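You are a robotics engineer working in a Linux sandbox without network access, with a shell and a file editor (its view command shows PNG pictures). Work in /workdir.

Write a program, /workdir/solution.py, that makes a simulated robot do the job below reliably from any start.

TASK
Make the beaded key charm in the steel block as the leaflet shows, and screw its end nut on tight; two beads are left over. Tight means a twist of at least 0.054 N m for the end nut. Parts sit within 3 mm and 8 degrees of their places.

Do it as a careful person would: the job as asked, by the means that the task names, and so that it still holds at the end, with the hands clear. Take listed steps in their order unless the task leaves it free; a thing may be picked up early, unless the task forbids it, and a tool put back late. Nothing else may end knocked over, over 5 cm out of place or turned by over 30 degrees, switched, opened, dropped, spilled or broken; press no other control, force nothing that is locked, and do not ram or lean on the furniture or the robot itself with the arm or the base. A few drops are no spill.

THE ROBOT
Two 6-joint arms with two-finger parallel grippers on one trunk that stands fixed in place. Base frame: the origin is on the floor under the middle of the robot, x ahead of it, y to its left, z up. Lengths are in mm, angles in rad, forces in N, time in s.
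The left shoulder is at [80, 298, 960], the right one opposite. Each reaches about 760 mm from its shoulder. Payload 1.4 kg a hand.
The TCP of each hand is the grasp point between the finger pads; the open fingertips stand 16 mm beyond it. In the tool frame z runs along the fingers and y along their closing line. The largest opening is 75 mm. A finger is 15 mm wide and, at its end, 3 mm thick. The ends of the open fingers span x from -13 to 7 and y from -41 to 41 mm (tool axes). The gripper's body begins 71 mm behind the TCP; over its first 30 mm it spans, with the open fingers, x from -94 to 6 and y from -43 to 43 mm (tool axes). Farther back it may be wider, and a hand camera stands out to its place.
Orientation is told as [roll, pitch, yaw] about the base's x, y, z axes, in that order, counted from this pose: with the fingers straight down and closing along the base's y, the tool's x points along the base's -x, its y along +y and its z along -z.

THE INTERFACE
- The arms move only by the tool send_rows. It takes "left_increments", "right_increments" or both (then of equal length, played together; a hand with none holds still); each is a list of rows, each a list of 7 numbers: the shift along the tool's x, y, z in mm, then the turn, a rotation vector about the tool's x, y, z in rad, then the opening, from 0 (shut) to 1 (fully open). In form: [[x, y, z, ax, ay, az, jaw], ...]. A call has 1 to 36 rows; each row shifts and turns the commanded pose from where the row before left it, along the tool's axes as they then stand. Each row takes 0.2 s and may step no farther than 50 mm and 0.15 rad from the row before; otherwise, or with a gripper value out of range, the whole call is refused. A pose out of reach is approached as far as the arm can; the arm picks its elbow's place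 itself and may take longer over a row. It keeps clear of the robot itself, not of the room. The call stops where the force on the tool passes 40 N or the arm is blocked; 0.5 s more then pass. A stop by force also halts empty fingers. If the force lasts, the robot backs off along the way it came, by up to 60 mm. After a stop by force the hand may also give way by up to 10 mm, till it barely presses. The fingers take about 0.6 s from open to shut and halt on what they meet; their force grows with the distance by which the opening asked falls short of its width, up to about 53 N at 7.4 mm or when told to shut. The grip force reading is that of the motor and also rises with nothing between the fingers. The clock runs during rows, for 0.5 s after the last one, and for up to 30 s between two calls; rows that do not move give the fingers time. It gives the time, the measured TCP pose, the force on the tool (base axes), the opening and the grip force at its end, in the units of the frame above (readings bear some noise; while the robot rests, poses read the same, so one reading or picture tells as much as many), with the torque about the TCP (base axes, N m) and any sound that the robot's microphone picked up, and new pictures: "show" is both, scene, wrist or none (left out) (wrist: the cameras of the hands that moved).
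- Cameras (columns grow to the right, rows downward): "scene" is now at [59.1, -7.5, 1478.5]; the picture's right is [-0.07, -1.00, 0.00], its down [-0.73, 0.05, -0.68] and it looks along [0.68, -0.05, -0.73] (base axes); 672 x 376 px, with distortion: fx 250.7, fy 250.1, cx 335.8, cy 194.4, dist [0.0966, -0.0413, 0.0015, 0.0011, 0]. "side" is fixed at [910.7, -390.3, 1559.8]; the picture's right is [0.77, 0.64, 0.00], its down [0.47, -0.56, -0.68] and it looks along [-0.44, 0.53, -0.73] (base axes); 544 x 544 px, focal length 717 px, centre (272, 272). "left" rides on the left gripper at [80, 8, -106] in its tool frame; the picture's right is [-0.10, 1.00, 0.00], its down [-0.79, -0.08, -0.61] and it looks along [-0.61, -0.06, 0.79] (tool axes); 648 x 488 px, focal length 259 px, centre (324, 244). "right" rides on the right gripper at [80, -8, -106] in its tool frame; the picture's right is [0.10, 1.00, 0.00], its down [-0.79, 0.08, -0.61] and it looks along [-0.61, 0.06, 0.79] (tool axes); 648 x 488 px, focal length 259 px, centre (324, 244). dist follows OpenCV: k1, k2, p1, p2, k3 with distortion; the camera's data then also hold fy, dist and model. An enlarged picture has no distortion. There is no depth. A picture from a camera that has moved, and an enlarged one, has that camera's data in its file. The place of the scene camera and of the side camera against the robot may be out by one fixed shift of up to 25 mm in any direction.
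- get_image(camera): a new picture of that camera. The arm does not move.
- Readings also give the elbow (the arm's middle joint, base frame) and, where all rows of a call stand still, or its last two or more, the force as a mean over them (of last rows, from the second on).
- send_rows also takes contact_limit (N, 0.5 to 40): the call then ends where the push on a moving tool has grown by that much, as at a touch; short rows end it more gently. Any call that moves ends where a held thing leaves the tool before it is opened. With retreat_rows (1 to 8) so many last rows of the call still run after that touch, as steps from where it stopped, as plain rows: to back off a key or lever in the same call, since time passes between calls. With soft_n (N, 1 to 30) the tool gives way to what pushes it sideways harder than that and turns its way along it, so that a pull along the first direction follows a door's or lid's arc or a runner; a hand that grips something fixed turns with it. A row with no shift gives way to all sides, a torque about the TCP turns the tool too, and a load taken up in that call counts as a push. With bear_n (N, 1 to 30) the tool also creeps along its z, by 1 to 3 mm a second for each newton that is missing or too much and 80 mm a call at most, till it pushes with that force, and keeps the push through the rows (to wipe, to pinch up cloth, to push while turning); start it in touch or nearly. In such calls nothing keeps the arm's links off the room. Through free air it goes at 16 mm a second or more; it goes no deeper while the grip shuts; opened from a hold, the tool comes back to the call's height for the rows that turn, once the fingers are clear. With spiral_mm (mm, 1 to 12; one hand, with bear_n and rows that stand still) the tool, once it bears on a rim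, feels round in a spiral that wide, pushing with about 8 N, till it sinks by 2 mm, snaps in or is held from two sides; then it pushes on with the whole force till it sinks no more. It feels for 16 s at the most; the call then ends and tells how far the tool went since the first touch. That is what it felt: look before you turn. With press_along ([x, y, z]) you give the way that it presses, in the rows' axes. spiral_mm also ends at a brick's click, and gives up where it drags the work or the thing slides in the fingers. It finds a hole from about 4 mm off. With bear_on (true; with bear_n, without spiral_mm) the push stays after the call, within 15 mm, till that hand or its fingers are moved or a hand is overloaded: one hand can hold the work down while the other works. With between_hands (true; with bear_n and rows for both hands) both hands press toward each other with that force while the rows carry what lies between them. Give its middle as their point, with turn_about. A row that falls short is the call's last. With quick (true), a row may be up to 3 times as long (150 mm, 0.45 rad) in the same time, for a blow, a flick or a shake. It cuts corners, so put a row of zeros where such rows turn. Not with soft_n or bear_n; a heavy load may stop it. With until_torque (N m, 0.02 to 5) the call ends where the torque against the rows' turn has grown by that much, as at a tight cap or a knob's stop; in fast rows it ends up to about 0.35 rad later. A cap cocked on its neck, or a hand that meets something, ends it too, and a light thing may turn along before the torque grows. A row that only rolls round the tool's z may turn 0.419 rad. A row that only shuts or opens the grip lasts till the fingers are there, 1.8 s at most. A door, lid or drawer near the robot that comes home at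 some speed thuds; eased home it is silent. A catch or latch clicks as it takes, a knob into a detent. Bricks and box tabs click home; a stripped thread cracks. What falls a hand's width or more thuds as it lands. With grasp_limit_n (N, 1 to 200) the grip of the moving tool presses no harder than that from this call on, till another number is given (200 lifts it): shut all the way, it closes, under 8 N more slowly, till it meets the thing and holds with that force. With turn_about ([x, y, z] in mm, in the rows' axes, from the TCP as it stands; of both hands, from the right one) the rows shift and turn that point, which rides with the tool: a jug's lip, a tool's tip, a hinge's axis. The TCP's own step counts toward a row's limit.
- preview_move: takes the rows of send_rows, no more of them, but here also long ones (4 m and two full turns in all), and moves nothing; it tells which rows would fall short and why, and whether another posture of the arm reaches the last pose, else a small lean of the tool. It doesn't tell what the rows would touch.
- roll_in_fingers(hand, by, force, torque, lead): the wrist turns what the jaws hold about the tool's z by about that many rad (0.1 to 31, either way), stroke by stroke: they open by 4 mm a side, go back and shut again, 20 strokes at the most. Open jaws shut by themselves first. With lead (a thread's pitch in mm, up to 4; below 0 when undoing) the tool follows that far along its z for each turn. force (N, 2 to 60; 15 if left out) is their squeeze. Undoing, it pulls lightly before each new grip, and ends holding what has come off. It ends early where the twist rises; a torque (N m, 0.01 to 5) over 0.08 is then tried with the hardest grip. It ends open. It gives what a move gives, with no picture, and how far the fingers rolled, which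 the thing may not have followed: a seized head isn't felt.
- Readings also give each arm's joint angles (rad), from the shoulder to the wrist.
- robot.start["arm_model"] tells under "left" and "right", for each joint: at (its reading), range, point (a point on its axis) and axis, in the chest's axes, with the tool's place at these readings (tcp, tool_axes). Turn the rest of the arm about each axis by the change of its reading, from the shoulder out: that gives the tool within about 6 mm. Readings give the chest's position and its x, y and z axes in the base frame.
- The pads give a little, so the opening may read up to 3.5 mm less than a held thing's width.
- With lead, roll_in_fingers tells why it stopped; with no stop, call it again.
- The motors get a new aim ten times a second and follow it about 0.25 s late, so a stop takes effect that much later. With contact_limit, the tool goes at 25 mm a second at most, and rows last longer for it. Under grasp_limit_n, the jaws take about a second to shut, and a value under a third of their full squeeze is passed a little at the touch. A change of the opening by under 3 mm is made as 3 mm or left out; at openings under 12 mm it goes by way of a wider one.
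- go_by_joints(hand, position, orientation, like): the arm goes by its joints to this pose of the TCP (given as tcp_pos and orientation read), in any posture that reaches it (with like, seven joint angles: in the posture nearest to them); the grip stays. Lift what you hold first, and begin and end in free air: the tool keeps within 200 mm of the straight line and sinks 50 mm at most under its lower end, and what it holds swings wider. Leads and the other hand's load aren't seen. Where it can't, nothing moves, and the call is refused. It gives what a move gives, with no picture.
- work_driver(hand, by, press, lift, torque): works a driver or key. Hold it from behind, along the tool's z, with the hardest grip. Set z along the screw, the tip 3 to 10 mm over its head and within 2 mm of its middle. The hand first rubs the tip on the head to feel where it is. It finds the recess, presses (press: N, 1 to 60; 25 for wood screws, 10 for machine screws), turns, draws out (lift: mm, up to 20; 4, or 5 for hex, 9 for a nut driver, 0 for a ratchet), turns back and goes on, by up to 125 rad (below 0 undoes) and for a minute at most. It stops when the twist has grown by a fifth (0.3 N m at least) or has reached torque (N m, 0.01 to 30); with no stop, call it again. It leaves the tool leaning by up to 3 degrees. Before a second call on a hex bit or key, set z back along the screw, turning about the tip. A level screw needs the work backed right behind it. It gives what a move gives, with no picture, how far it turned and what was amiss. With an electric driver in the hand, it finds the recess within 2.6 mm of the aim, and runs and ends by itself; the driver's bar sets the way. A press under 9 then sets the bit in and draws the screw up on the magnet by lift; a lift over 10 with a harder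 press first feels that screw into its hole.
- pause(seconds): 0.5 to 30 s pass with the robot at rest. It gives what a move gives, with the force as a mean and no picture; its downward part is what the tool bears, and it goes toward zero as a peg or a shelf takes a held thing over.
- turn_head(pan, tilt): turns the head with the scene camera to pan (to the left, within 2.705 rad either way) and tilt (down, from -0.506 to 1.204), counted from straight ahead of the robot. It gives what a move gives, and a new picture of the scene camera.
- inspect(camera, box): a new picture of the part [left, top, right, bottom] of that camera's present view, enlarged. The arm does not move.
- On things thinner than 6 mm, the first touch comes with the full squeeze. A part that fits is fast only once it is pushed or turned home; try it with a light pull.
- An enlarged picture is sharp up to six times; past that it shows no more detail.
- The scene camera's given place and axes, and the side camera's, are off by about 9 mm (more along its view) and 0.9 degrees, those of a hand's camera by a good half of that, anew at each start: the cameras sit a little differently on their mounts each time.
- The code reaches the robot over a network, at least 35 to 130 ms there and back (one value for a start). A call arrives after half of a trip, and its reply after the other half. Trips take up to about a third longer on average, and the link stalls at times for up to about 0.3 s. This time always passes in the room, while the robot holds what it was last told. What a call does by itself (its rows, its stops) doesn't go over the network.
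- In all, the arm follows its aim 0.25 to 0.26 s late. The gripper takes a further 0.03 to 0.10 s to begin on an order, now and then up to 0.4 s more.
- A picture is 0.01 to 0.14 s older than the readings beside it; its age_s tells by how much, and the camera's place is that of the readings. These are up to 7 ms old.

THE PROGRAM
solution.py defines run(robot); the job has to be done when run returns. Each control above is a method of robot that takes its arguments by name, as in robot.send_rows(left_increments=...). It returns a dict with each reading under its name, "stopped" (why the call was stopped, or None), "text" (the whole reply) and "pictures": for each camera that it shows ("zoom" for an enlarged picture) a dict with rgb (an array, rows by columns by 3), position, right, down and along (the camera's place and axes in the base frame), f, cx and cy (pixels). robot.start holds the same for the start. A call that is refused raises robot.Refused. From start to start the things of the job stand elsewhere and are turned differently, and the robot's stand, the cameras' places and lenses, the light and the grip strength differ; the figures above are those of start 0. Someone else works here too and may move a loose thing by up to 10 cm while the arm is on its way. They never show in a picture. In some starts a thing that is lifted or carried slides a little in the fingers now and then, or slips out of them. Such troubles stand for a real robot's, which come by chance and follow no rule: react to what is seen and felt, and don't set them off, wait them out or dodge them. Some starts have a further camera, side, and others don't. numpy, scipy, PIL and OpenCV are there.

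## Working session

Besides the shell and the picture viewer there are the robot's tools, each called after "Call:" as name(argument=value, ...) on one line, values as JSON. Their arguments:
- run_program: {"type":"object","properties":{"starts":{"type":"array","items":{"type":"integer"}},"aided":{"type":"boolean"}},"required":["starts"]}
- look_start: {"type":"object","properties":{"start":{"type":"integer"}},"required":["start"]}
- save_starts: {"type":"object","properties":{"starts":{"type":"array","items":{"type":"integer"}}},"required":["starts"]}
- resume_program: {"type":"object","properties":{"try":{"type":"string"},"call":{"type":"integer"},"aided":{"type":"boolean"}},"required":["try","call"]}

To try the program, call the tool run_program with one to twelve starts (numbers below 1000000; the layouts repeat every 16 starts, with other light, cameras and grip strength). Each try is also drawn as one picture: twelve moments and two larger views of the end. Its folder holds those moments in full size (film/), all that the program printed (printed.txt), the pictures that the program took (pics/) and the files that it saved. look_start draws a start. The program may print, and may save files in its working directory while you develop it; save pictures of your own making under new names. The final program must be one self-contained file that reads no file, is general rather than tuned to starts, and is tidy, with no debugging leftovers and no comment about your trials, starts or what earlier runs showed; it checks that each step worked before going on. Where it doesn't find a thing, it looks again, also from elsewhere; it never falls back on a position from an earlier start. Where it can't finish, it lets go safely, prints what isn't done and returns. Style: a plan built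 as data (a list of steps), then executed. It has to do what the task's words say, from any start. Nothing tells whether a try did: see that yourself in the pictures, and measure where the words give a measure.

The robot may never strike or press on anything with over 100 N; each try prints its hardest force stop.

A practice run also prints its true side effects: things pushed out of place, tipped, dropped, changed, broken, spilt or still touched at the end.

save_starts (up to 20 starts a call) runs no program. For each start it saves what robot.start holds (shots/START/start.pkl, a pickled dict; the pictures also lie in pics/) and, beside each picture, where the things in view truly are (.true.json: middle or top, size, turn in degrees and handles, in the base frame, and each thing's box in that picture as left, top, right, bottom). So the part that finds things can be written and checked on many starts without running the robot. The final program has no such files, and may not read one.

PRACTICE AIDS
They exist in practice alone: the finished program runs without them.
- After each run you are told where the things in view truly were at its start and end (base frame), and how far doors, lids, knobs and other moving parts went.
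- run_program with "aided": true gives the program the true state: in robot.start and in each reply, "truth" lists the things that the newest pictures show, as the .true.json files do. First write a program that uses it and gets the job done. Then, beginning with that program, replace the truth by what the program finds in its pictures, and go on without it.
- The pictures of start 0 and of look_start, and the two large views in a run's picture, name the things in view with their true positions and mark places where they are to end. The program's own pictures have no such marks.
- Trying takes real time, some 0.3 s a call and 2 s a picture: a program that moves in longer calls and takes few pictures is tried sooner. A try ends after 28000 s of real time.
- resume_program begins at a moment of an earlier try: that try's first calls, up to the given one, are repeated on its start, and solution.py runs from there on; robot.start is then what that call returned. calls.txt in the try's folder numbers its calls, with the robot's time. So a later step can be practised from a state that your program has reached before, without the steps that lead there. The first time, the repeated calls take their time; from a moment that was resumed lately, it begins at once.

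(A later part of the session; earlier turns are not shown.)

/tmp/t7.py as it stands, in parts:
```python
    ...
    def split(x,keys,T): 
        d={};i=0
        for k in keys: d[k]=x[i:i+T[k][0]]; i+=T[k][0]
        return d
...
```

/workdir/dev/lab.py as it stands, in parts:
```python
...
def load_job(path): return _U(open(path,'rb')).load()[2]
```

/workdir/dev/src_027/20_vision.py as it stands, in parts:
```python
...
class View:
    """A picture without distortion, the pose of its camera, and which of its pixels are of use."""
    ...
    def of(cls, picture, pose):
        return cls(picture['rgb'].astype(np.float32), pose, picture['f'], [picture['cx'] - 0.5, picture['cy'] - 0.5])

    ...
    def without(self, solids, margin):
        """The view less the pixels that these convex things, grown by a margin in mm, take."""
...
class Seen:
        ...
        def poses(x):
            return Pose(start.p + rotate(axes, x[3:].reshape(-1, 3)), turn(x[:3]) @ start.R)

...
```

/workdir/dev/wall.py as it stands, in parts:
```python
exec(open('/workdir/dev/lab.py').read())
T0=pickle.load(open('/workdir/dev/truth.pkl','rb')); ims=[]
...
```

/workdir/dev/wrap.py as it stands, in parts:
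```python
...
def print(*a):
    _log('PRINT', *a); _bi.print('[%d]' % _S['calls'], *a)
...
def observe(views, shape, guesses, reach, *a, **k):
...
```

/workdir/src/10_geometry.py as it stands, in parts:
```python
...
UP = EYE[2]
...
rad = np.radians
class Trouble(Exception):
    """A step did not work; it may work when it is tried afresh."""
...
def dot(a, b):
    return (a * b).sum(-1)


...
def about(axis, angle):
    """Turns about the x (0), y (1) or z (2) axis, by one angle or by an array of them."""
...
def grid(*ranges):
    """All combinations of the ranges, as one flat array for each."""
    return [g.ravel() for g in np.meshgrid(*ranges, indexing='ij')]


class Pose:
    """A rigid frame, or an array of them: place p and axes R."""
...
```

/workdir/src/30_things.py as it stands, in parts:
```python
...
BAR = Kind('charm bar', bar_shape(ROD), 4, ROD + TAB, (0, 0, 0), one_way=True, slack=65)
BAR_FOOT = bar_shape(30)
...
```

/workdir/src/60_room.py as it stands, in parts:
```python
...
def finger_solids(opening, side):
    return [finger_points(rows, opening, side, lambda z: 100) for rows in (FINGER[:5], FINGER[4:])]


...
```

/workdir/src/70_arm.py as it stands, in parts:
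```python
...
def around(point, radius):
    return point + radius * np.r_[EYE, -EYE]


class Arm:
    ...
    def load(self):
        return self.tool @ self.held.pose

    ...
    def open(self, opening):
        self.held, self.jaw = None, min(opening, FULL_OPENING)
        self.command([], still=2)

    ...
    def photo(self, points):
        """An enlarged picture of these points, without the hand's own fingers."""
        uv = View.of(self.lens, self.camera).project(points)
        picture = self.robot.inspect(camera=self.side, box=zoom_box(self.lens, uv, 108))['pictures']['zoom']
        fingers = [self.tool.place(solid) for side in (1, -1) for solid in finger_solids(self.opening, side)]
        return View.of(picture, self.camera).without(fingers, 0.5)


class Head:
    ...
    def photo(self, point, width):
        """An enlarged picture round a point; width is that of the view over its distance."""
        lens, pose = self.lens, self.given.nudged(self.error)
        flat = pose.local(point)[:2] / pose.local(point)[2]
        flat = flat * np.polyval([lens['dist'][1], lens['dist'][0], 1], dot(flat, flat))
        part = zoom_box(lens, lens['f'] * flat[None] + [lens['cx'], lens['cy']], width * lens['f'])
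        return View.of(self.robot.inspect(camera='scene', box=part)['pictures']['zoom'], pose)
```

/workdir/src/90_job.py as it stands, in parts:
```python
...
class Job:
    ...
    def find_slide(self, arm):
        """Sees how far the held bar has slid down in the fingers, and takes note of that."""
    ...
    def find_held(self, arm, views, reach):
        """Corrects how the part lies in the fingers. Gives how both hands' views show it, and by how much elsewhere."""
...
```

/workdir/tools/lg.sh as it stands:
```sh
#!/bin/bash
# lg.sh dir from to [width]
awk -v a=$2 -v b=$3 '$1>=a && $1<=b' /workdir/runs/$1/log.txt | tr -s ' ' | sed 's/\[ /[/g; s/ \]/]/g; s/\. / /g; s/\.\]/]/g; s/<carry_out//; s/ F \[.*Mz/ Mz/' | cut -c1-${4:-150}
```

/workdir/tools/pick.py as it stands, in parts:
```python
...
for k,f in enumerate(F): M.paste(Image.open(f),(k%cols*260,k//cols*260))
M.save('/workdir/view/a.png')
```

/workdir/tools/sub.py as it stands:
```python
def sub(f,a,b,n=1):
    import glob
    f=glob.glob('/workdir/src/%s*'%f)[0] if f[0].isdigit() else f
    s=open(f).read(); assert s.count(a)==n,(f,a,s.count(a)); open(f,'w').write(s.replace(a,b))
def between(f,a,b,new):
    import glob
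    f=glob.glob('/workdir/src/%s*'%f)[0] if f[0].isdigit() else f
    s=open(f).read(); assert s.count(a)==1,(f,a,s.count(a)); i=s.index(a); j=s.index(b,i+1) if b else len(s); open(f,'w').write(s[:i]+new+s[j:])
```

Call:
run_program(starts=[49,52,58,61,62,75], aided=true)

```text
start 49: the program ran to its end; ended at 953 s after 570 calls; force stops 0; side effects: none; picture: runs/031_start49/film.png
truly, at the start (base frame, mm): charm bar middle [581.0, -176.0, 810.0], turned -95.0 degrees; brass spacer bead middle [605.0, 148.0, 751.0], turned -98.0 degrees; round birch bead middle [556.0, 187.0, 755.0], turned 19.0 degrees; teal faceted bead middle [517.0, -158.0, 754.0], turned -95.0 degrees; white disc bead middle [506.0, 135.0, 750.0], turned -143.0 degrees; round red bead middle [616.0, 203.0, 754.0], turned -13.0 degrees; walnut barrel bead middle [468.0, 233.0, 750.0], turned -50.0 degrees; brass spacer bead middle [508.0, -262.0, 751.0], turned -95.0 degrees; end nut middle [552.0, -281.0, 753.0], turned 150.0 degrees; yellow faceted bead middle [512.0, -212.0, 753.0], turned -95.0 degrees; slotted steel block middle [562.0, -32.0, 754.0], turned -90.0 degrees; bar board middle [542.0, -213.0, 748.0], turned -95.0 degrees; round blue bead middle [607.0, 96.0, 754.0], turned -97.0 degrees; bead board middle [579.0, 152.0, 743.0], turned -97.0 degrees
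truly, at the end (base frame, mm): charm bar middle [562.0, -32.0, 817.0], turned 90.0 degrees; brass spacer bead middle [562.0, -32.0, 776.0], turned 153.0 degrees; round birch bead middle [562.0, -32.0, 790.0], turned 47.0 degrees; teal faceted bead middle [562.0, -32.0, 807.0], turned -113.0 degrees; white disc bead middle [562.0, -31.0, 821.0], turned 20.0 degrees; round red bead middle [571.0, -8.0, 776.0], turned -76.0 degrees; walnut barrel bead middle [468.0, 233.0, 750.0], turned -50.0 degrees; brass spacer bead middle [560.0, -60.0, 773.0], turned -112.0 degrees; end nut middle [552.0, -281.0, 753.0], turned 150.0 degrees; yellow faceted bead middle [512.0, -212.0, 753.0], turned -94.0 degrees
[47] stand the bar in the block: the charm bar has slipped from the fingers
[102] stand the bar in the block: the charm bar lies wrongly in the fingers
[148] thread the brass spacer bead: the brass spacer bead has slipped from the fingers
[293] thread the white disc bead: the white disc bead has slipped from the fingers
[359] thread the round red bead: the round red bead has slipped from the fingers
[379] thread the round red bead: no hand can get hold of the round red bead
[398] thread the round red bead: no hand can get hold of the round red bead
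[417] thread the round red bead: no hand can get hold of the round red bead
[436] thread the round red bead: no hand can get hold of the round red bead
[455] thread the round red bead: no hand can get hold of the round red bead
[474] thread the round red bead: no hand can get hold of the round red bead
[493] thread the round red bead: no hand can get hold of the round red bead
[512] thread the round red bead: no hand can get hold of the round red bead
[531] thread the round red bead: no hand can get hold of the round red bead
[550] thread the round red bead: no hand can get hold of the round red bead
[569] thread the round red bead: no hand can get hold of the round red bead
[570] Not done: thread the round red bead; thread the walnut barrel bead; thread the brass spacer bead; start the end nut; screw the end nut tight; take the hands away

start 52: the program ran to its end; ended at 537 s after 304 calls; force stops 0; side effects: none; picture: runs/031_start52/film.png
truly, at the start (base frame, mm): charm bar middle [477.0, -122.0, 810.0], turned -90.0 degrees; brass spacer bead middle [516.0, 182.0, 745.0], turned 172.0 degrees; round birch bead middle [423.0, 179.0, 755.0], turned -106.0 degrees; teal faceted bead middle [398.0, -120.0, 754.0], turned 43.0 degrees; white disc bead middle [419.0, 111.0, 745.0], turned 126.0 degrees; round red bead middle [560.0, 282.0, 748.0], turned 59.0 degrees; walnut barrel bead middle [414.0, 241.0, 756.0], turned 95.0 degrees; brass spacer bead middle [368.0, -246.0, 745.0], turned 5.0 degrees; end nut middle [522.0, -168.0, 747.0], turned -87.0 degrees; yellow faceted bead middle [412.0, -164.0, 753.0], turned -90.0 degrees; bar board middle [442.0, -162.0, 748.0], turned -90.0 degrees; slotted steel block middle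 [462.0, 18.0, 754.0], turned -90.0 degrees; bead board middle [429.0, 207.0, 743.0], turned -87.0 degrees; round blue bead middle [467.0, 157.0, 754.0], turned -87.0 degrees; leaflet middle [720.0, 15.0, 873.0], turned -81.0 degrees
truly, at the end (base frame, mm): charm bar middle [386.0, 255.0, 748.0], turned -16.0 degrees; brass spacer bead middle [516.0, 182.0, 745.0], turned 172.0 degrees; round birch bead middle [423.0, 179.0, 755.0], turned -106.0 degrees; teal faceted bead middle [396.0, -121.0, 754.0], turned 43.0 degrees; white disc bead middle [419.0, 111.0, 745.0], turned 126.0 degrees; round red bead middle [560.0, 282.0, 748.0], turned 59.0 degrees; walnut barrel bead middle [414.0, 241.0, 756.0], turned 95.0 degrees; brass spacer bead middle [368.0, -246.0, 745.0], turned 5.0 degrees; end nut middle [522.0, -168.0, 747.0], turned -87.0 degrees; bead board middle [429.0, 207.0, 743.0], turned -87.0 degrees; yellow faceted bead middle [410.0, -165.0, 753.0], turned -90.0 degrees; bar board middle [440.0, -163.0, 748.0], turned -90.0 degrees; round blue bead middle [467.0, 157.0, 754.0], turned -87.0 degrees
[47] stand the bar in the block: the charm bar has slipped from the fingers
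[100] stand the bar in the block: the charm bar is not made out from both hands
[116] stand the bar in the block: the charm bar is not made out from both hands
[136] stand the bar in the block: the charm bar is not where it was seen
[189] stand the bar in the block: the hands do not agree on the place for the charm bar
[205] stand the bar in the block: the charm bar is not made out from both hands
[233] stand the bar in the block: the fingers missed the charm bar
[247] stand the bar in the block: no hand can get hold of the charm bar
[261] stand the bar in the block: no hand can get hold of the charm bar
[275] stand the bar in the block: no hand can get hold of the charm bar
[289] stand the bar in the block: no hand can get hold of the charm bar
[303] stand the bar in the block: no hand can get hold of the charm bar
[304] Not done: stand the bar in the block; thread the brass spacer bead; thread the round birch bead; thread the teal faceted bead; thread the white disc bead; thread the round red bead; thread the walnut barrel bead; thread the brass spacer bead; start the end nut; screw the end nut tight; take the hands away

start 58: the program ran to its end; ended at 1300 s after 793 calls; force stops 0; side effects: none; picture: runs/031_start58/film.png
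truly, at the start (base frame, mm): charm bar middle [477.0, -122.0, 810.0], turned -90.0 degrees; brass spacer bead middle [465.0, 222.0, 751.0], turned 165.0 degrees; round birch bead middle [327.0, 177.0, 749.0], turned -29.0 degrees; teal faceted bead middle [406.0, -65.0, 750.0], turned -179.0 degrees; white disc bead middle [399.0, 139.0, 751.0], turned 177.0 degrees; round red bead middle [526.0, 315.0, 748.0], turned -20.0 degrees; walnut barrel bead middle [424.0, 236.0, 756.0], turned 87.0 degrees; brass spacer bead middle [395.0, -248.0, 745.0], turned 149.0 degrees; end nut middle [504.0, -77.0, 747.0], turned -87.0 degrees; yellow faceted bead middle [412.0, -164.0, 753.0], turned -90.0 degrees; bead board middle [452.0, 207.0, 743.0], turned -87.0 degrees; bar board middle [442.0, -162.0, 748.0], turned -90.0 degrees; round blue bead middle [491.0, 157.0, 754.0], turned -87.0 degrees; slotted steel block middle [462.0, 18.0, 754.0], turned -90.0 degrees
truly, at the end (base frame, mm): charm bar middle [462.0, 18.0, 817.0], turned 88.0 degrees; brass spacer bead middle [462.0, 18.0, 776.0], turned 155.0 degrees; round birch bead middle [462.0, 17.0, 790.0], turned 6.0 degrees; teal faceted bead middle [461.0, 18.0, 807.0], turned 85.0 degrees; white disc bead middle [462.0, 18.0, 821.0], turned -116.0 degrees; round red bead middle [462.0, 18.0, 835.0], turned -104.0 degrees; walnut barrel bead middle [462.0, 18.0, 852.0], turned -6.0 degrees; brass spacer bead middle [462.0, 18.0, 867.0], turned -16.0 degrees; end nut middle [462.0, 18.0, 881.0], turned -112.0 degrees; bead board middle [452.0, 207.0, 743.0], turned -87.0 degrees; yellow faceted bead middle [411.0, -165.0, 753.0], turned -90.0 degrees; bar board middle [441.0, -163.0, 748.0], turned -90.0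 degrees; round blue bead middle [491.0, 157.0, 754.0], turned -87.0 degrees
[47] stand the bar in the block: the charm bar has slipped from the fingers
[65] stand the bar in the block: no hand can get hold of the charm bar
[162] stand the bar in the block: the charm bar cannot be brought upright
[173] stand the bar in the block: no hand can get hold of the charm bar
[235] stand the bar in the block: the fingers missed the charm bar
[268] stand the bar in the block: no hand can get hold of the charm bar
[349] thread the brass spacer bead: the brass spacer bead has slipped from the fingers
[445] thread the white disc bead: the white disc bead has slipped from the fingers
[510] thread the round red bead: the round red bead has slipped from the fingers
[669] start the end nut: the end nut has slipped from the fingers
[793] The charm is made and its nut is tight.

start 61: the program ran to its end; ended at 1045 s after 681 calls; force stops 0; side effects: none; picture: runs/031_start61/film.png
truly, at the start (base frame, mm): charm bar middle [477.0, -22.0, 810.0], turned -90.0 degrees; brass spacer bead middle [520.0, 330.0, 751.0], turned -72.0 degrees; round birch bead middle [459.0, 312.0, 755.0], turned -112.0 degrees; teal faceted bead middle [387.0, 9.0, 754.0], turned -91.0 degrees; white disc bead middle [440.0, 221.0, 750.0], turned -152.0 degrees; round red bead middle [534.0, 416.0, 748.0], turned 45.0 degrees; walnut barrel bead middle [405.0, 396.0, 748.0], turned 174.0 degrees; brass spacer bead middle [396.0, -151.0, 745.0], turned 172.0 degrees; end nut middle [514.0, -142.0, 747.0], turned 154.0 degrees; yellow faceted bead middle [412.0, -64.0, 753.0], turned -90.0 degrees; bar board middle [442.0, -62.0, 748.0], turned -90.0 degrees; bead board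 middle [457.0, 301.0, 743.0], turned -92.0 degrees
truly, at the end (base frame, mm): charm bar middle [462.0, 118.0, 817.0], turned 88.0 degrees; brass spacer bead middle [461.0, 118.0, 776.0], turned -128.0 degrees; round birch bead middle [462.0, 118.0, 790.0], turned -98.0 degrees; teal faceted bead middle [462.0, 117.0, 807.0], turned -55.0 degrees; white disc bead middle [461.0, 118.0, 821.0], turned -114.0 degrees; round red bead middle [462.0, 118.0, 835.0], turned 4.0 degrees; walnut barrel bead middle [462.0, 118.0, 853.0], turned -4.0 degrees; brass spacer bead middle [462.0, 118.0, 868.0], turned -51.0 degrees; end nut middle [462.0, 118.0, 881.0], turned 73.0 degrees; bead board middle [457.0, 301.0, 743.0], turned -92.0 degrees; round blue bead middle [492.0, 248.0, 754.0], turned -92.0 degrees; yellow faceted bead middle [410.0, -65.0, 753.0], turned -90.0 degrees; bar board middle [440.0, -63.0, 748.0], turned -90.0 degrees
[48] stand the bar in the block: the charm bar has slipped from the fingers
[134] thread the brass spacer bead: the brass spacer bead has slipped from the fingers
[274] thread the white disc bead: the white disc bead has slipped from the fingers
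[302] thread the round red bead: the round red bead has slipped from the fingers
[436] thread the brass spacer bead: the brass spacer bead does not go in its place
[450] thread the brass spacer bead: the rod is not made out from both hands
[517] start the end nut: the end nut has slipped from the fingers
[681] The charm is made and its nut is tight.

start 62: the program ran to its end; ended at 621 s after 277 calls; force stops 2, the hardest at 40 N; side effects: none; picture: runs/031_start62/film.png
truly, at the start (base frame, mm): charm bar middle [593.0, -121.0, 810.0], turned -95.0 degrees; brass spacer bead middle [559.0, 206.0, 751.0], turned -89.0 degrees; round birch bead middle [469.0, 183.0, 755.0], turned 18.0 degrees; teal faceted bead middle [505.0, -60.0, 750.0], turned 162.0 degrees; white disc bead middle [515.0, 155.0, 751.0], turned 68.0 degrees; round red bead middle [569.0, 313.0, 748.0], turned -110.0 degrees; walnut barrel bead middle [492.0, 257.0, 756.0], turned -89.0 degrees; brass spacer bead middle [521.0, -207.0, 751.0], turned -95.0 degrees; end nut middle [559.0, -233.0, 753.0], turned 160.0 degrees; bead board middle [523.0, 205.0, 743.0], turned -89.0 degrees; yellow faceted bead middle [525.0, -158.0, 753.0], turned -95.0 degrees
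truly, at the end (base frame, mm): charm bar middle [650.0, -42.0, 745.0], turned -99.0 degrees; brass spacer bead middle [559.0, 206.0, 751.0], turned -89.0 degrees; round birch bead middle [469.0, 183.0, 755.0], turned 18.0 degrees; teal faceted bead middle [505.0, -60.0, 750.0], turned 162.0 degrees; white disc bead middle [515.0, 155.0, 751.0], turned 68.0 degrees; round red bead middle [569.0, 313.0, 748.0], turned -110.0 degrees; walnut barrel bead middle [492.0, 257.0, 756.0], turned -89.0 degrees; brass spacer bead middle [521.0, -207.0, 751.0], turned -95.0 degrees; end nut middle [559.0, -233.0, 753.0], turned 160.0 degrees; bead board middle [523.0, 205.0, 743.0], turned -89.0 degrees
[47] stand the bar in the block: the charm bar has slipped from the fingers
[66] stand the bar in the block: no hand can get hold of the charm bar
[85] stand the bar in the block: the charm bar is not where it was seen
[101] stand the bar in the block: no hand can get hold of the charm bar
[119] stand the bar in the block: no hand can get hold of the charm bar
[138] stand the bar in the block: no hand can get hold of the charm bar
[157] stand the bar in the block: no hand can get hold of the charm bar
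[176] stand the bar in the block: no hand can get hold of the charm bar
[195] stand the bar in the block: no hand can get hold of the charm bar
[212] stand the bar in the block: no hand can get hold of the charm bar
[231] stand the bar in the block: no hand can get hold of the charm bar
[261] stand the bar in the block: the left arm did not get there: stopped in row 2 (left hand): the force on the tool passed its limit at 40 N (the readings are from after the stop); the commanded pose is now the measured one
[262] let go: the left arm did not get there: stopped in row 2 (left hand): the force on the tool passed its limit at 40 N (the readings are from after the stop); the commanded pose is now the measured one
[277] Not done: stand the bar in the block; thread the brass spacer bead; thread the round birch bead; thread the teal faceted bead; thread the white disc bead; thread the round red bead; thread the walnut barrel bead; thread the brass spacer bead; start the end nut; screw the end nut tight; take the hands away

start 75: the program ran to its end; ended at 414 s after 204 calls; force stops 0; side effects: none; picture: runs/031_start75/film.png
truly, at the start (base frame, mm): charm bar middle [577.0, -22.0, 810.0], turned -90.0 degrees; brass spacer bead middle [531.0, 315.0, 751.0], turned 45.0 degrees; round birch bead middle [463.0, 341.0, 755.0], turned -171.0 degrees; teal faceted bead middle [505.0, 24.0, 750.0], turned -150.0 degrees; white disc bead middle [506.0, 221.0, 750.0], turned 136.0 degrees; round red bead middle [549.0, 408.0, 748.0], turned -2.0 degrees; walnut barrel bead middle [464.0, 385.0, 750.0], turned -43.0 degrees; brass spacer bead middle [491.0, -100.0, 751.0], turned -64.0 degrees; end nut middle [527.0, -110.0, 753.0], turned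 161.0 degrees; bead board middle [525.0, 302.0, 743.0], turned -87.0 degrees; round blue bead middle [564.0, 251.0, 754.0], turned -87.0 degrees; slotted steel block middle [562.0, 118.0, 754.0], turned -90.0 degrees; yellow faceted bead middle [512.0, -64.0, 753.0], turned -90.0 degrees; bar board middle [542.0, -62.0, 748.0], turned -90.0 degrees
truly, at the end (base frame, mm): charm bar middle [534.0, 66.0, 745.0], turned -143.0 degrees; brass spacer bead middle [531.0, 315.0, 751.0], turned 45.0 degrees; round birch bead middle [463.0, 341.0, 755.0], turned -171.0 degrees; teal faceted bead middle [505.0, 24.0, 750.0], turned -150.0 degrees; white disc bead middle [506.0, 221.0, 750.0], turned 136.0 degrees; round red bead middle [549.0, 408.0, 748.0], turned -2.0 degrees; walnut barrel bead middle [464.0, 385.0, 750.0], turned -43.0 degrees; brass spacer bead middle [489.0, -102.0, 751.0], turned -64.0 degrees; end nut middle [525.0, -111.0, 753.0], turned 162.0 degrees; bead board middle [525.0, 302.0, 743.0], turned -87.0 degrees
[49] stand the bar in the block: the charm bar has slipped from the fingers
[63] stand the bar in the block: no hand can get hold of the charm bar
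[77] stand the bar in the block: no hand can get hold of the charm bar
[91] stand the bar in the block: no hand can get hold of the charm bar
[105] stand the bar in the block: no hand can get hold of the charm bar
[119] stand the bar in the block: no hand can get hold of the charm bar
[133] stand the bar in the block: no hand can get hold of the charm bar
[147] stand the bar in the block: no hand can get hold of the charm bar
[161] stand the bar in the block: no hand can get hold of the charm bar
[175] stand the bar in the block: no hand can get hold of the charm bar
[189] stand the bar in the block: no hand can get hold of the charm bar
[203] stand the bar in the block: no hand can get hold of the charm bar
[204] Not done: stand the bar in the block; thread the brass spacer bead; thread the round birch bead; thread the teal faceted bead; thread the white disc bead; thread the round red bead; thread the walnut barrel bead; thread the brass spacer bead; start the end nut; screw the end nut tight; take the hands away
```

```bash
cd /workdir; cp -r src dev/src_031; tools/lg.sh 031_start52 47 140 200 | grep -v "settle\|creep\|park\|CHECKP\|colour"
```

```text
 47 87 r travel<bring<insert 2 at [465.1 19.4 923.7] yl 68 30 lag [-0.3 0.6 -1.3] [-0 0.2 -0.1] o 0.0 40
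 47 87 PRINT stand the bar in the block: the charm bar has slipped from the fingers
 56 91 obs <genexpr> q [35] shift [1.3 3.8 0.4] z [99.8 -1.3 -6.2]
 56 91 obs <genexpr> q [40] shift [12.9 -0.4 7.7] z [-99.8 1.4 -6.2]
 56 91 survey [('charm', 447, -8, 776, 109), ('brass', 520, 190, 745, 0), ('birch', 427, 186, 755, 0), ('teal ', 402, -115, 755, 0), ('white', 423, 118, 746, 0), ('red b', 563, 291, 748, 0), ('walnu',
 56 91 STEP stand the bar in the block cpu 22
 57 104 l travel<in_place 16 at [436.2 66 842.6] yl -70 37 lag [0.3 0.3 -0.2] [-0.2 -0.5 0.3] o 75.0 0 Mz 0.00
 58 104 obs in_place q [6] shift [-6.6 -1.8 -1.1] z [0 -0.1 100]
 60 113 r travel<in_place 18 at [420.6 24.7 831.8] yl 10 45 lag [-0.1 2 0.5] [-0.1 0.2 0.5] o 0.0 39 Mz -0.09
 61 113 obs in_place q [9] shift [1.2 -1.9 2.4] z [0.4 0.1 100]
 61 113 grip left charm bar cost 5.9 yl -1 19 hold [-48 0 10] [100 -0 -0] open 17 cpu 4.7
 63 128 l travel<pick_up<take 20 at [389.7 -38.1 842.6] yl 40 23 lag [2 1.1 3.4] [0 0.3 -0.1] o 16.7 0 Mz 0.02
 64 128 obs examine q [43] shift [2 2.9 -0] z [-94.9 0.1 -31.5]
 64 128 part charm bar [447.9 -6.1 776.8] tilt 108 TRUE [-7.9 -7.9 -0.6] tilt 108 yaw -91.0
 64 128 grip left charm bar cost 6.0 yl -0 18 hold [-48 0 10] [100 -0 -0] open 17 cpu 1.6
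 65 133 l travel<pick_up<take 8 at [400 -5.6 835.7] yl -0 19 lag [-0.9 -0.5 0.6] [-0.1 0.2 0.2] o 16.7 0 Mz 0.09
 66 133 obs examine q [38 61] shift [1.2 0.7 -0.9] [0.9 -1.2 0.9] z [-94.4 0.9 -33]
 66 133 part charm bar [447.6 -7.2 778.6] tilt 109 TRUE [-7.8 -7.2 -1.7] tilt 108 yaw -91.0
 66 133 grip left charm bar cost 6.0 yl -1 19 hold [-48 0 10] [100 -0 -0] open 17 cpu 1.9
 67 138 l travel<pick_up<take 2 at [399.5 -6.5 799.3] yl -0 19 lag [-0.4 -0.3 -1] [-0 0.1 -0.1] o 16.7 0 Mz 0.01
 72 143 l close<pick_up<take 0 at [400.8 -8.5 773.1] yl -1 20 lag [-1.7 1.7 -0.9] [0.1 0.3 -0] o 2.7 51 Mz -0.01
 73 144 l pick_up<take 2 at [397.7 -6.2 815] yl -1 19 lag [1.3 -0.5 2.3] [-0 -0.4 0] o 2.7 51 Mz 0.00
 74 145 l shift<pick_up 1 at [399.4 -6.7 880.4] yl -0 19 lag [-0.4 -0.1 1.9] [-0 -0.1 -0.1] o 2.7 51 Mz 0.04
 75 149 l travel<put_down<take 15 at [330.9 129.1 780.9] yl -90 -0 lag [0.9 1.6 0.6] [-0.1 -0.4 0] o 2.7 51 Mz 0.02
 80 153 l open<put_down<take 0 at [332 130.5 758.9] yl -90 -0 lag [-0.1 0.1 0] [-0.1 -0.1 -0.1] o 15.5 0 Mz -0.01
 81 154 l put_down<take 1 at [333.3 130.4 810] yl -90 -0 lag [-1.5 0.3 -0.6] [-0 -0.1 0.2] o 15.5 0 Mz 0.05
 81 154 grip left charm bar cost 4.2 yl 90 -30 hold [40.1 -0 36.6] [-86.6 0 -50] open 17 cpu 0.2
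 82 159 l travel<pick_up<take 20 at [325.1 108.6 834.7] yl 30 15 lag [0.5 -0.6 1] [-0.3 0.1 0.1] o 15.5 0 Mz -0.01
 83 159 obs examine q [52] shift [5.7 3.5 -1.5] z [1.8 99.5 -9.4]
 83 159 part charm bar [335.7 86.9 751.8] tilt 95 TRUE [-3.5 -6.1 -2.2] tilt 93 yaw 178.0
 83 159 grip left charm bar cost 4.7 yl 89 -28 hold [42.9 -0 31] [-92.4 0 -38.3] open 17 cpu 0.1
 84 164 l travel<pick_up<take 12 at [336.3 139.7 823.3] yl 90 -28 lag [0.3 -0.4 0.8] [-0 -0.2 0.1] o 15.5 0 Mz -0.02
 85 164 obs examine q [50 31] shift [3.7 0.6 -5.5] [3.1 2.2 0.5] z [0.9 99.7 -8.1]
 85 164 part charm bar [339 88.7 749.6] tilt 95 TRUE [-6.5 -8.1 -0.7] tilt 93 yaw 178.0
 85 164 grip left charm bar cost 5.1 yl 89 -35 hold [38.4 -0 38.5] [-86.6 0 -50] open 17 cpu 0.1
 86 167 l travel<pick_up<take 2 at [338.4 142.7 787.4] yl 90 -35 lag [1.1 -0.5 -2] [0 -0 -0.2] o 15.5 0 Mz 0.01
 92 172 l close<pick_up<take 0 at [340.4 141.8 758.6] yl 88 -35 lag [-0.9 0.4 -0.1] [0.1 0.3 0.1] o 2.4 51 Mz 0.01
 93 173 l pick_up<take 2 at [340.9 141.4 803.7] yl 90 -35 lag [-1.4 0.8 0.7] [0 -0.2 0.1] o 2.4 51 Mz -0.03
 94 174 l shift<pick_up 1 at [339.1 142.6 868.7] yl 91 -35 lag [0.4 -0.3 0.7] [0 -0.3 -0] o 2.7 50 Mz 0.02
 95 179 l travel<bring<insert 20 at [451.6 26.9 914.3] yl 1 59 lag [1.9 -2.4 3.6] [-0.1 -0.4 -0.2] o 2.7 51 Mz -0.03
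 96 179 slide 36.0 TRUE [-2.6 -6.1 34.5] tilt 1 yaw 160.0
 97 180 l shift<bring 1 at [453.1 25.5 888.1] yl 0 60 lag [0.4 -1 0.8] [-0.5 -0.2 0.1] o 2.7 51 Mz 0.05
 98 184 r travel<bring<insert 16 at [457.5 -101.3 870.3] yl 90 45 lag [-0.8 -1.5 -1.4] [-0.1 0.2 -0.2] o 0.0 39 Mz -0.02
 100 184 obs find_held q [16 16] shift [30.1 -3.8 12.4] [20.9 -3.3 -4.6] z [-32.9 -1.8 94.4]
 100 184 PRINT stand the bar in the block: the charm bar is not made out from both hands
 101 188 l shift<back_off 1 at [454.2 24.8 977.6] yl 0 60 lag [-0.6 -0.3 1.3] [-0.3 -0.1 0] o 2.7 51 Mz -0.01
 110 196 survey [('brass', 520, 190, 745, 0), ('birch', 427, 185, 755, 0), ('teal ', 402, -115, 754, 0), ('white', 424, 118, 745, 0), ('red b', 563, 291, 748, 0), ('walnu', 417, 248, 756, 0), ('brass'
 110 196 STEP stand the bar in the block cpu 46
 111 206 l travel<bring<insert 15 at [452.1 21.4 954.5] yl 0 60 lag [1.5 3.1 -0.6] [-0.1 -0.2 0.1] o 2.7 51 Mz -0.06
 112 206 slide 32.0 TRUE [-3.1 -5.6 66.3] tilt 2 yaw 160.0
 113 207 l shift<bring 1 at [453.1 24 918.3] yl 0 60 lag [0.4 0.5 2.6] [-0.5 -0.2 0.1] o 2.7 51 Mz 0.08
 114 212 r travel<bring<insert 19 at [483.1 -54.9 847.9] yl 110 45 lag [2.2 -0.8 0.6] [-0 0.1 -0.2] o 0.0 40 Mz -0.02
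 116 212 obs find_held q [2 18] shift [-5.5 -1 -7.9] [10.2 5 6.1] z [1.1 -2.9 100]
 116 212 PRINT stand the bar in the block: the charm bar is not made out from both hands
 117 215 l shift<back_off 1 at [454.1 24.4 1010.1] yl 0 60 lag [-0.5 0.1 0.8] [-0.3 -0.4 0.1] o 2.7 51 Mz 0.01
 126 224 survey [('brass', 520, 190, 745, 0), ('birch', 427, 185, 755, 0), ('teal ', 402, -115, 755, 0), ('white', 423, 118, 746, 0), ('red b', 563, 290, 748, 0), ('walnu', 417, 248, 756, 0), ('brass'
 126 224 STEP stand the bar in the block cpu 51
 127 233 l travel<put_down<take 15 at [332.6 281 786.3] yl 90 -30 lag [-1 -1.2 -1.7] [-0.2 0 0.1] o 2.7 51 Mz -0.02
 133 238 l open<put_down<take 0 at [331.4 278.1 762.2] yl 90 -31 lag [0.2 1.7 -1.3] [0.6 -0.1 -0] o 15.7 0 Mz 0.00
 134 239 l put_down<take 1 at [332.3 281.2 813] yl 90 -30 lag [-0.7 -1.3 -0.5] [0.2 0 -0.2] o 15.7 0 Mz 0.08
 134 239 grip left charm bar cost 5.5 yl -90 0 hold [-48 0 11.5] [100 -0 -0] open 17 cpu 2.6
 135 248 l travel<pick_up<take 27 at [307.7 220.1 834.5] yl -60 23 lag [-1.1 0.8 -2.1] [0.2 0.3 -0.3] o 15.7 0 Mz -0.01
 136 248 obs examine q [18] shift [-6.9 8.9 -8.6] z [6.7 99.1 -11.4]
 136 248 PRINT stand the bar in the block: the charm bar is not where it was seen
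```

```bash
cd /workdir; grep -H -B1 " slide " runs/031_*/log.txt | cut -c1-150 | sed 's/runs.031_start//'; ls runs/031_start52/pics | head -70 | tail -30
```

```text
49/log.txt-  97   171     r travel<bring<insert 20 at [546.1 -34.7 914.3] yl -1 59 lag [-0.7  1.   4.3] [ 0.4 -0.2  0. ] o 2.5 55 F [ 2.
49/log.txt:  98   171   slide 0.0 TRUE [ 8.8  1.8 -0.9] tilt 1 yaw 31.0
--
49/log.txt- 113   196     r travel<bring<insert 14 at [550.8 -46.4 917.1] yl 58 59 lag [-2.2 -0.1  2.6] [ 0.1 -0.4  0.3] o 2.5 55 F [ 6.
49/log.txt: 114   196   slide 0.0 TRUE [3.2 1.8 0.5] tilt 1 yaw 90.0
--
52/log.txt-  95   179     l travel<bring<insert 20 at [451.6  26.9 914.3] yl 1 59 lag [ 1.9 -2.4  3.6] [-0.1 -0.4 -0.2] o 2.7 51 F [-0.7
52/log.txt:  96   179   slide 36.0 TRUE [-2.6 -6.1 34.5] tilt 1 yaw 160.0
--
52/log.txt- 111   206     l travel<bring<insert 15 at [452.1  21.4 954.5] yl 0 60 lag [ 1.5  3.1 -0.6] [-0.1 -0.2  0.1] o 2.7 51 F [ 0.2
52/log.txt: 112   206   slide 32.0 TRUE [-3.1 -5.6 66.3] tilt 2 yaw 160.0
--
52/log.txt- 184   331     l travel<bring<insert 21 at [456.1  22.3 914.6] yl 11 59 lag [-0.5  0.2  3.8] [-0.4 -0.3  0.3] o 2.8 51 F [ 1.
52/log.txt: 185   331   slide 14.0 TRUE [-2.2 -5.5 11.6] tilt 2 yaw 110.0
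--
52/log.txt- 200   356     l travel<bring<insert 15 at [452.1  27.1 922.2] yl -10 61 lag [ 3.3 -0.6  0.4] [-0.3 -0.5  0.1] o 2.8 51 F [ 2
52/log.txt: 201   356   slide 28.0 TRUE [-2.2 -7.4 30.3] tilt 0 yaw 92.0
--
58/log.txt- 308   518     r travel<bring<insert 21 at [445.   18.8 914.1] yl -11 67 lag [0.6 2.6 2.7] [ 0.5 -0.4  0.2] o 2.9 55 F [0.4 0
58/log.txt: 309   518   slide 2.0 TRUE [ 8.4 -2.4  2.6] tilt 1 yaw 90.0
--
61/log.txt-  96   174     l travel<bring<insert 21 at [442.2 117.9 917.9] yl -13 60 lag [ 0.7 -0.2  0.3] [-0.2 -0.  -0.3] o 2.6 60 F [0.
61/log.txt:  97   174   slide 0.0 TRUE [8.  4.9 0.2] tilt 1 yaw 88.0
023_right.json
023_right.png
025_right.json
025_right.png
026_right.json
026_right.png
028_right.json
028_right.png
031_zoom.json
031_zoom.png
033_zoom.json
033_zoom.png
034_zoom.json
034_zoom.png
035_zoom.json
035_zoom.png
036_zoom.json
036_zoom.png
037_zoom.json
037_zoom.png
038_zoom.json
038_zoom.png
041_zoom.json
041_zoom.png
043_zoom.json
043_zoom.png
060_zoom.json
060_zoom.png
061_zoom.json
061_zoom.png
```

```bash
cd /workdir; cat > tools/pic.py <<'E'
import sys,glob,cv2,numpy as np
# pic.py cols width RUN:call,call  -> view/a.png (pictures that inspect calls gave)
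cols,w=int(sys.argv[1]),int(sys.argv[2]); ims=[]
for a in sys.argv[3:]:
    run,calls=a.split(':'); ins=[int(l.split()[0]) for l in open(f'/workdir/runs/{run}/calls.txt') if 'inspect' in l]
    files=sorted(glob.glob(f'/workdir/runs/{run}/pics/*_zoom.png'),key=lambda f:int(f.split('/')[-1].split('_')[0]))
    for c in map(int,calls.split(',')):
        im=cv2.imread(files[ins.index(c)]); im=cv2.resize(im,(w,w*3//4),interpolation=cv2.INTER_AREA); cv2.putText(im,f'{run[-7:]} {c}',(3,14),0,.5,(0,255,255),1); ims.append(im)
while len(ims)%cols: ims.append(0*ims[0])
cv2.imwrite('/workdir/view/a.png',np.vstack([np.hstack(ims[i:i+cols]) for i in range(0,len(ims),cols)]))
E
python tools/pic.py 4 380 031_start52:96,112,185,201 031_start49:98,114 031_start58:309 031_start61:97
```

```text
(no output)
```

View /workdir/view/a.png

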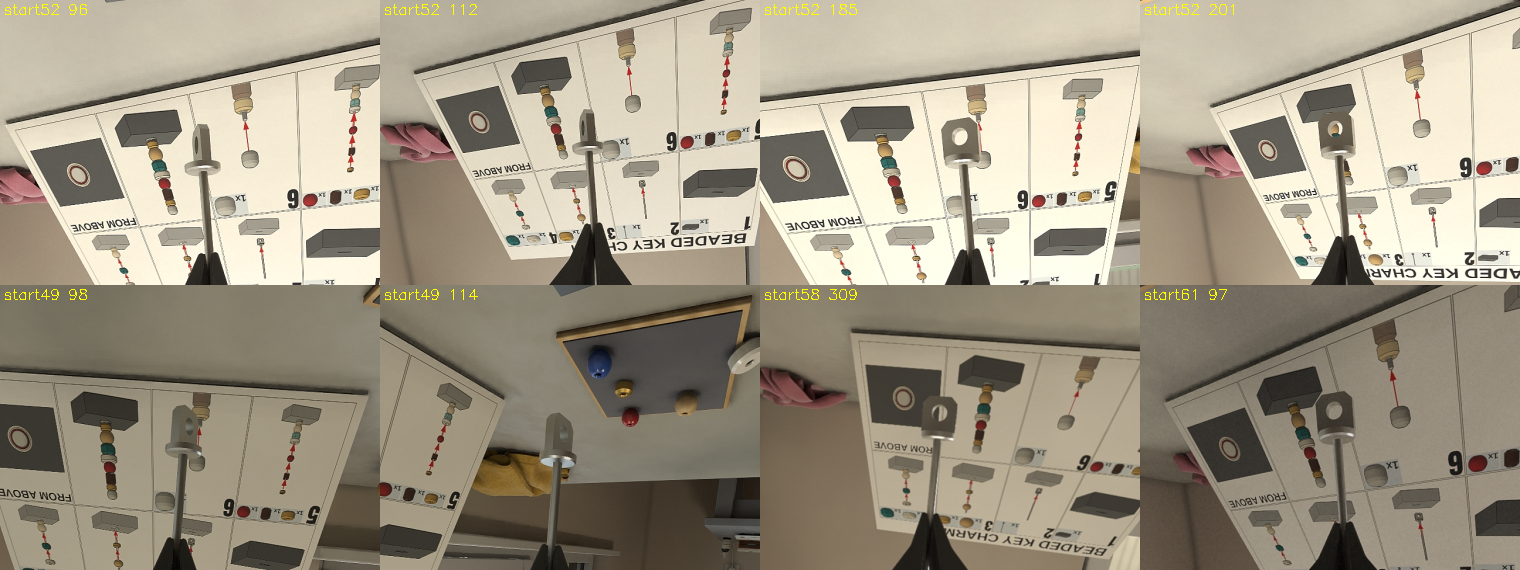

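```bash
cd /workdir; grep -n "def load_job" -A12 dev/lab.py; cat > dev/slide.py <<'E'
exec(open('dev/lab.py').read())
import json,time
def pic(run,c):
    ins=[int(l.split()[0]) for l in open(f'runs/{run}/calls.txt') if 'inspect' in l]
    f=sorted(glob.glob(f'runs/{run}/pics/*_zoom.png'),key=lambda f:int(f.split('/')[-1].split('_')[0]))[ins.index(c)]
    d=json.load(open(f[:-3]+'json')); d['rgb']=cv2.imread(f)[...,::-1]; return d
ims=[]
for run,calls in (('031_start52',(96,112,185,201)),('031_start49',(98,114)),('031_start58',(309,)),('031_start61',(97,))):
    for c in calls:
        cp=max(int(f.split('_')[-1][:-4]) for f in glob.glob(f'runs/{run}/cp_*.pkl') if int(f.split('_')[-1][:-4])<c)
        job=load_job(f'runs/{run}/cp_{cp}.pkl'); job=job[-1] if isinstance(job,tuple) else job
        arm=job.holder; d=pic(run,c)
        view=View.of(d,arm.calibration.eye).without([s for side in (1,-1) for s in finger_solids(arm.opening,side)],0.5)
        hold=arm.held.pose; t=time.time()
        slide,spin=grid(np.arange(-40,BAR.slack+1,3.0),rad(np.arange(0,180,22.5)))
        guesses=hold@Pose(-slide[:,None]*UP,about(2,spin))
        seen=observe([view],BAR_FOOT,guesses,3,0.08,3)
        print(run,c,'slide %.1f'%dot(hold.p-seen.poses.p[0],hold.z),'q',seen.quality,'score %.0f'%seen.score,hold.p,'%.1fs'%(time.time()-t))
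E
python dev/slide.py
```

```text
61:def load_job(path): return _U(open(path,'rb')).load()[2]
031_start52 96 slide 0.1 q [0.76] score 101 [38.48 -0.07 37.68] 0.5s
031_start52 112 slide -35.9 q [0.7] score 93 [69.61 -0.13 55.76] 0.5s
031_start52 185 slide 0.9 q [0.68] score 95 [39.62  0.15 36.46] 0.5s
031_start52 201 slide -3.9 q [0.64] score 87 [44.58  0.91 37.15] 0.5s
031_start49 98 slide 0.5 q [0.63] score 80 [40.   -0.17 36.28] 0.4s
031_start49 114 slide -1.8 q [0.62] score 80 [39.01 -0.11 40.22] 0.5s
031_start58 309 slide 0.8 q [0.58] score 67 [42.66  0.07 30.59] 0.4s
031_start61 97 slide -0.1 q [0.68] score 95 [38.74 -0.   37.77] 0.4s
```

```bash
cd /workdir; python - <<'E'
exec(open('tools/sub.py').read())
between('90',"    def find_slide(","    def find_held(",'''    def find_slide(self, arm):
        """Sees how far the held bar has slid in the fingers, and takes note of that."""
        load = arm.load
        slide, spin = grid(np.arange(-21, BAR.slack + 2, 3), rad(np.arange(0, 180, 22.5)))
        guesses = load @ Pose(-slide[:, None] * UP, about(2, spin))
        view = arm.photo(np.concatenate([around(guesses.p[end], 25) for end in (0, -1)]))
        seen = observe([view], BAR_FOOT, guesses, 4, 0.08, 3)
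        if seen.quality[0] < 0.3:
            raise Trouble('the bar is not made out in the fingers')
        slide = dot(load.p - seen.poses.p[0], load.z)
        arm.held.pose = arm.held.pose @ Pose(-slide * UP)
        return slide

''')
E
tools/lg.sh 031_start61 425 452 200 | grep -v "CHECKP\|colour\|park"; tools/lg.sh 031_start62 255 277 200 | grep -v "CHECKP\|colour"
```

```text
 425 553 l insert<thread 1 at [452.5 114.7 906.2] yl -60 15 lag [1.1 0.3 2.4] [-0.2 -0.4 0.1] o 14.9 10 Mz -0.02
 427 553 obs find_held q [52 58] shift [-0 0.6 0.5] [-1.4 -0.3 -1.7] z [-0.5 -0.3 100]
 427 553 obs find_target q [64] shift [-0.4 -0 -0.4] z [-2.9 0.8 100]
 427 553 obs find_target q [53] shift [-0.1 -0.4 0.1] z [-1.6 1.6 100]
 427 553 heights [883.3 882.6]
 427 553 hold [2.7 0.2 11.7] [-25.4 -0.6 -96.7] target [-1.6 -0.1 115] load [-1.2 -0.1 11.3] yaw -129.7 apart 130
 428 554 l creep<push_bead 1 at [452.3 114.6 904.2] yl -60 15 lag [1.2 0.3 0.9] [-0.2 0.1 0] o 14.9 10 Mz -0.04
 429 555 l creep<push_bead 1 at [453.8 113.7 900.5] yl -60 15 lag [-0.3 1.2 1] [0.2 0.4 -0.1] o 14.9 10 Mz 0.02
 430 556 l creep<push_bead 1 at [453.1 114.6 897.3] yl -60 15 lag [0.4 0.2 0.7] [-0.1 -0.1 -0.1] o 14.9 10 Mz -0.02
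 431 557 l creep<push_bead 1 at [453.8 114.7 894.2] yl -60 15 lag [-0.2 0.1 0.3] [-0 -0 -0.1] o 14.9 10 Mz 0.07
 432 557 l creep<push_bead 1 at [453.6 113.3 892.6] yl -60 15 lag [0 1.6 -1.5] [-0 -0 0.1] o 14.9 10 Mz -0.03
 433 558 l creep<push_bead 1 at [453.4 113.3 888.6] yl -60 15 lag [0.3 1.6 -1] [-0.1 -0.1 0.1] o 14.9 10 Mz 0.02
 435 558 obs find_held q [57 52] shift [-0.2 0.8 0.8] [-1.6 -0.2 -0.4] z [-1.3 0.6 100]
 435 558 obs find_target q [67] shift [-0.1 2.7 -0.9] z [-2.6 4.3 99.9]
 435 558 obs find_target q [59] shift [0 0.2 -0.8] z [-0.9 -6 99.8]
 435 558 heights [883.2 882.1]
 435 558 hold [2.9 0.2 11.3] [-24.7 -0.2 -96.9] target [-2.5 2.1 114.6] load [0.6 -3.5 -5.6] yaw -129.8 apart 134
 435 558 on_rod False
 436 560 l insert<thread 1 at [451.8 114.4 907.5] yl -60 15 lag [1.6 0.5 1.4] [-0 -0 0.1] o 14.9 10 Mz -0.01
 436 560 PRINT thread the brass spacer bead: the brass spacer bead does not go in its place
 437 561 l shift<back_off 1 at [453.6 115.1 933.9] yl -60 15 lag [-0.2 -0.2 0] [0 0.1 -0.1] o 14.9 10 Mz 0.01
 446 569 survey [('end n', 506, -145, 749, 47), ('blue ', 486, 245, 754, 0), ('yello', 403, -69, 754, 0)] strays []
 446 569 STEP thread the brass spacer bead cpu 67
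 447 576 l travel<bring<insert 15 at [453.7 115.5 913.6] yl -91 14 lag [1.7 -0.8 1.1] [-0 -0.1 -0.1] o 14.9 10 Mz 0.00
 448 580 r travel<bring<insert 17 at [431.6 -0.8 917.7] yl 80 68 lag [1.1 -1.1 1.4] [-0.1 0 0.1] o 0.0 19 Mz -0.02
 450 580 obs find_held q [60 61] shift [0.3 0.9 0.9] [-2.3 1.1 -1.8] z [-0.5 -1 100]
 450 580 obs find_target q [11] shift [0.5 -0.2 -0.4] z [2.4 6.6 99.8]
 450 580 PRINT thread the brass spacer bead: the rod is not made out from both hands
 255 584 l creep<pick_up 1 at [649.6 -30.9 765.4] yl -12 47 lag [0.4 -1.7 3] [-0.1 -0.3 0.1] o 17.1 0 Mz 0.01
 256 585 l creep<pick_up 1 at [651.4 -33.8 765.2] yl -12 48 lag [-1.4 1.2 -2.8] [0.2 0.3 0.2] o 17.1 0 Mz -0.02
 257 586 l creep<pick_up 1 at [649.3 -31.9 756.3] yl -11 47 lag [0.7 -0.7 0.1] [-0 -0.4 -0.2] o 17.1 0 Mz -0.03
 258 588 l close<pick_up<take 0 at [649.8 -36.7 757.8] yl -12 48 lag [0.2 4.1 -1.4] [0.9 0 -0] o 2.4 52 Mz 0.12
 259 589 l pick_up<take 2 at [646.7 -34.2 801.7] yl -12 47 lag [3.3 1.6 1.6] [-0.2 -0.8 0.3] o 2.4 52 Mz 0.01
 260 590 l shift<pick_up 1 at [652.3 -35.2 884] yl -12 49 lag [-2.3 2.6 -18.9] [1.1 1.3 -0] o 2.4 52 Mz -0.02
 261 591 STOPPED stopped in row 2 (left hand): the force on the tool passed its limit at 40 N (the readings are from after the stop); the commanded pose is now the measured one
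 261 591 l travel<put_down<take 21 at [630.6 -24 833.1] yl -12 41 lag [0 0 0] [0 0 0] o 2.4 52
 261 591 PRINT stand the bar in the block: the left arm did not get there: stopped in row 2 (left hand): the force on the tool passed its limit at 40 N (the readings are from after the stop); the comm
 261 591 STEP let go cpu 156
 262 592 STOPPED stopped in row 2 (left hand): the force on the tool passed its limit at 40 N (the readings are from after the stop); the commanded pose is now the measured one
 262 592 l shift<back_off 1 at [621.9 -18.2 823.9] yl -12 39 lag [0 0 0] [0 0 0] o 2.4 52
 262 592 PRINT let go: the left arm did not get there: stopped in row 2 (left hand): the force on the tool passed its limit at 40 N (the readings are from after the stop); the commanded pose is now th
 263 593 l shift<back_off 1 at [622.6 -18.9 843.2] yl -12 40 lag [-0.6 0.8 -10.3] [0.6 1.1 -0] o 2.4 52 Mz 0.00
 264 598 l park<park<survey 22 at [451.5 439.1 944.4] yl -0 1 lag [-2.8 0.9 0.6] [0.4 1.3 0.1] o 2.4 52 Mz 0.01
 271 598 survey [('brass', 519, -204, 751, 0), ('birch', 465, 188, 755, 0), ('teal ', 502, -56, 750, 90), ('white', 511, 161, 751, 0), ('red b', 564, 319, 748, 0), ('walnu', 483, 260, 757, 15), ('bras
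 271 598 STEP let go cpu 161
 272 610 l travel<put_down<let_go 24 at [653.1 -38.1 785.8] yl -12 49 lag [-3.3 1.4 -6] [0.7 0.8 0.2] o 2.4 52 Mz -0.02
 273 611 l creep<put_down 1 at [652.9 -38.3 776.2] yl -11 49 lag [-3.1 1.6 -3.4] [0.6 0.9 -0.1] o 2.4 52 Mz -0.01
 274 612 l creep<put_down 1 at [653.5 -38.1 774.3] yl -12 49 lag [-3.7 1.4 -8.5] [0.6 1 0] o 2.4 52 Mz 0.03
 275 613 l open<put_down<let_go 0 at [651.3 -37.4 769.9] yl -11 48 lag [-1.5 0.7 -4.1] [0.3 0.5 -0.1] o 15.7 0 Mz 0.03
 276 614 l put_down<let_go 1 at [650.7 -37.6 816] yl -11 48 lag [-0.9 0.9 -8.2] [0 0.1 -0.1] o 15.7 0 Mz 0.03
 277 621 l park<park<let_go 23 at [233.6 439.1 1005.8] yl -0 0 lag [1.4 0.9 -5.8] [0.1 0.3 0.1] o 15.7 0 Mz 0.10
 277 621 PRINT Not done: stand the bar in the block; thread the brass spacer bead; thread the round birch bead; thread the teal faceted bead; thread the white disc bead; thread the round red bead; thr
 277 621 END cpu 161
```

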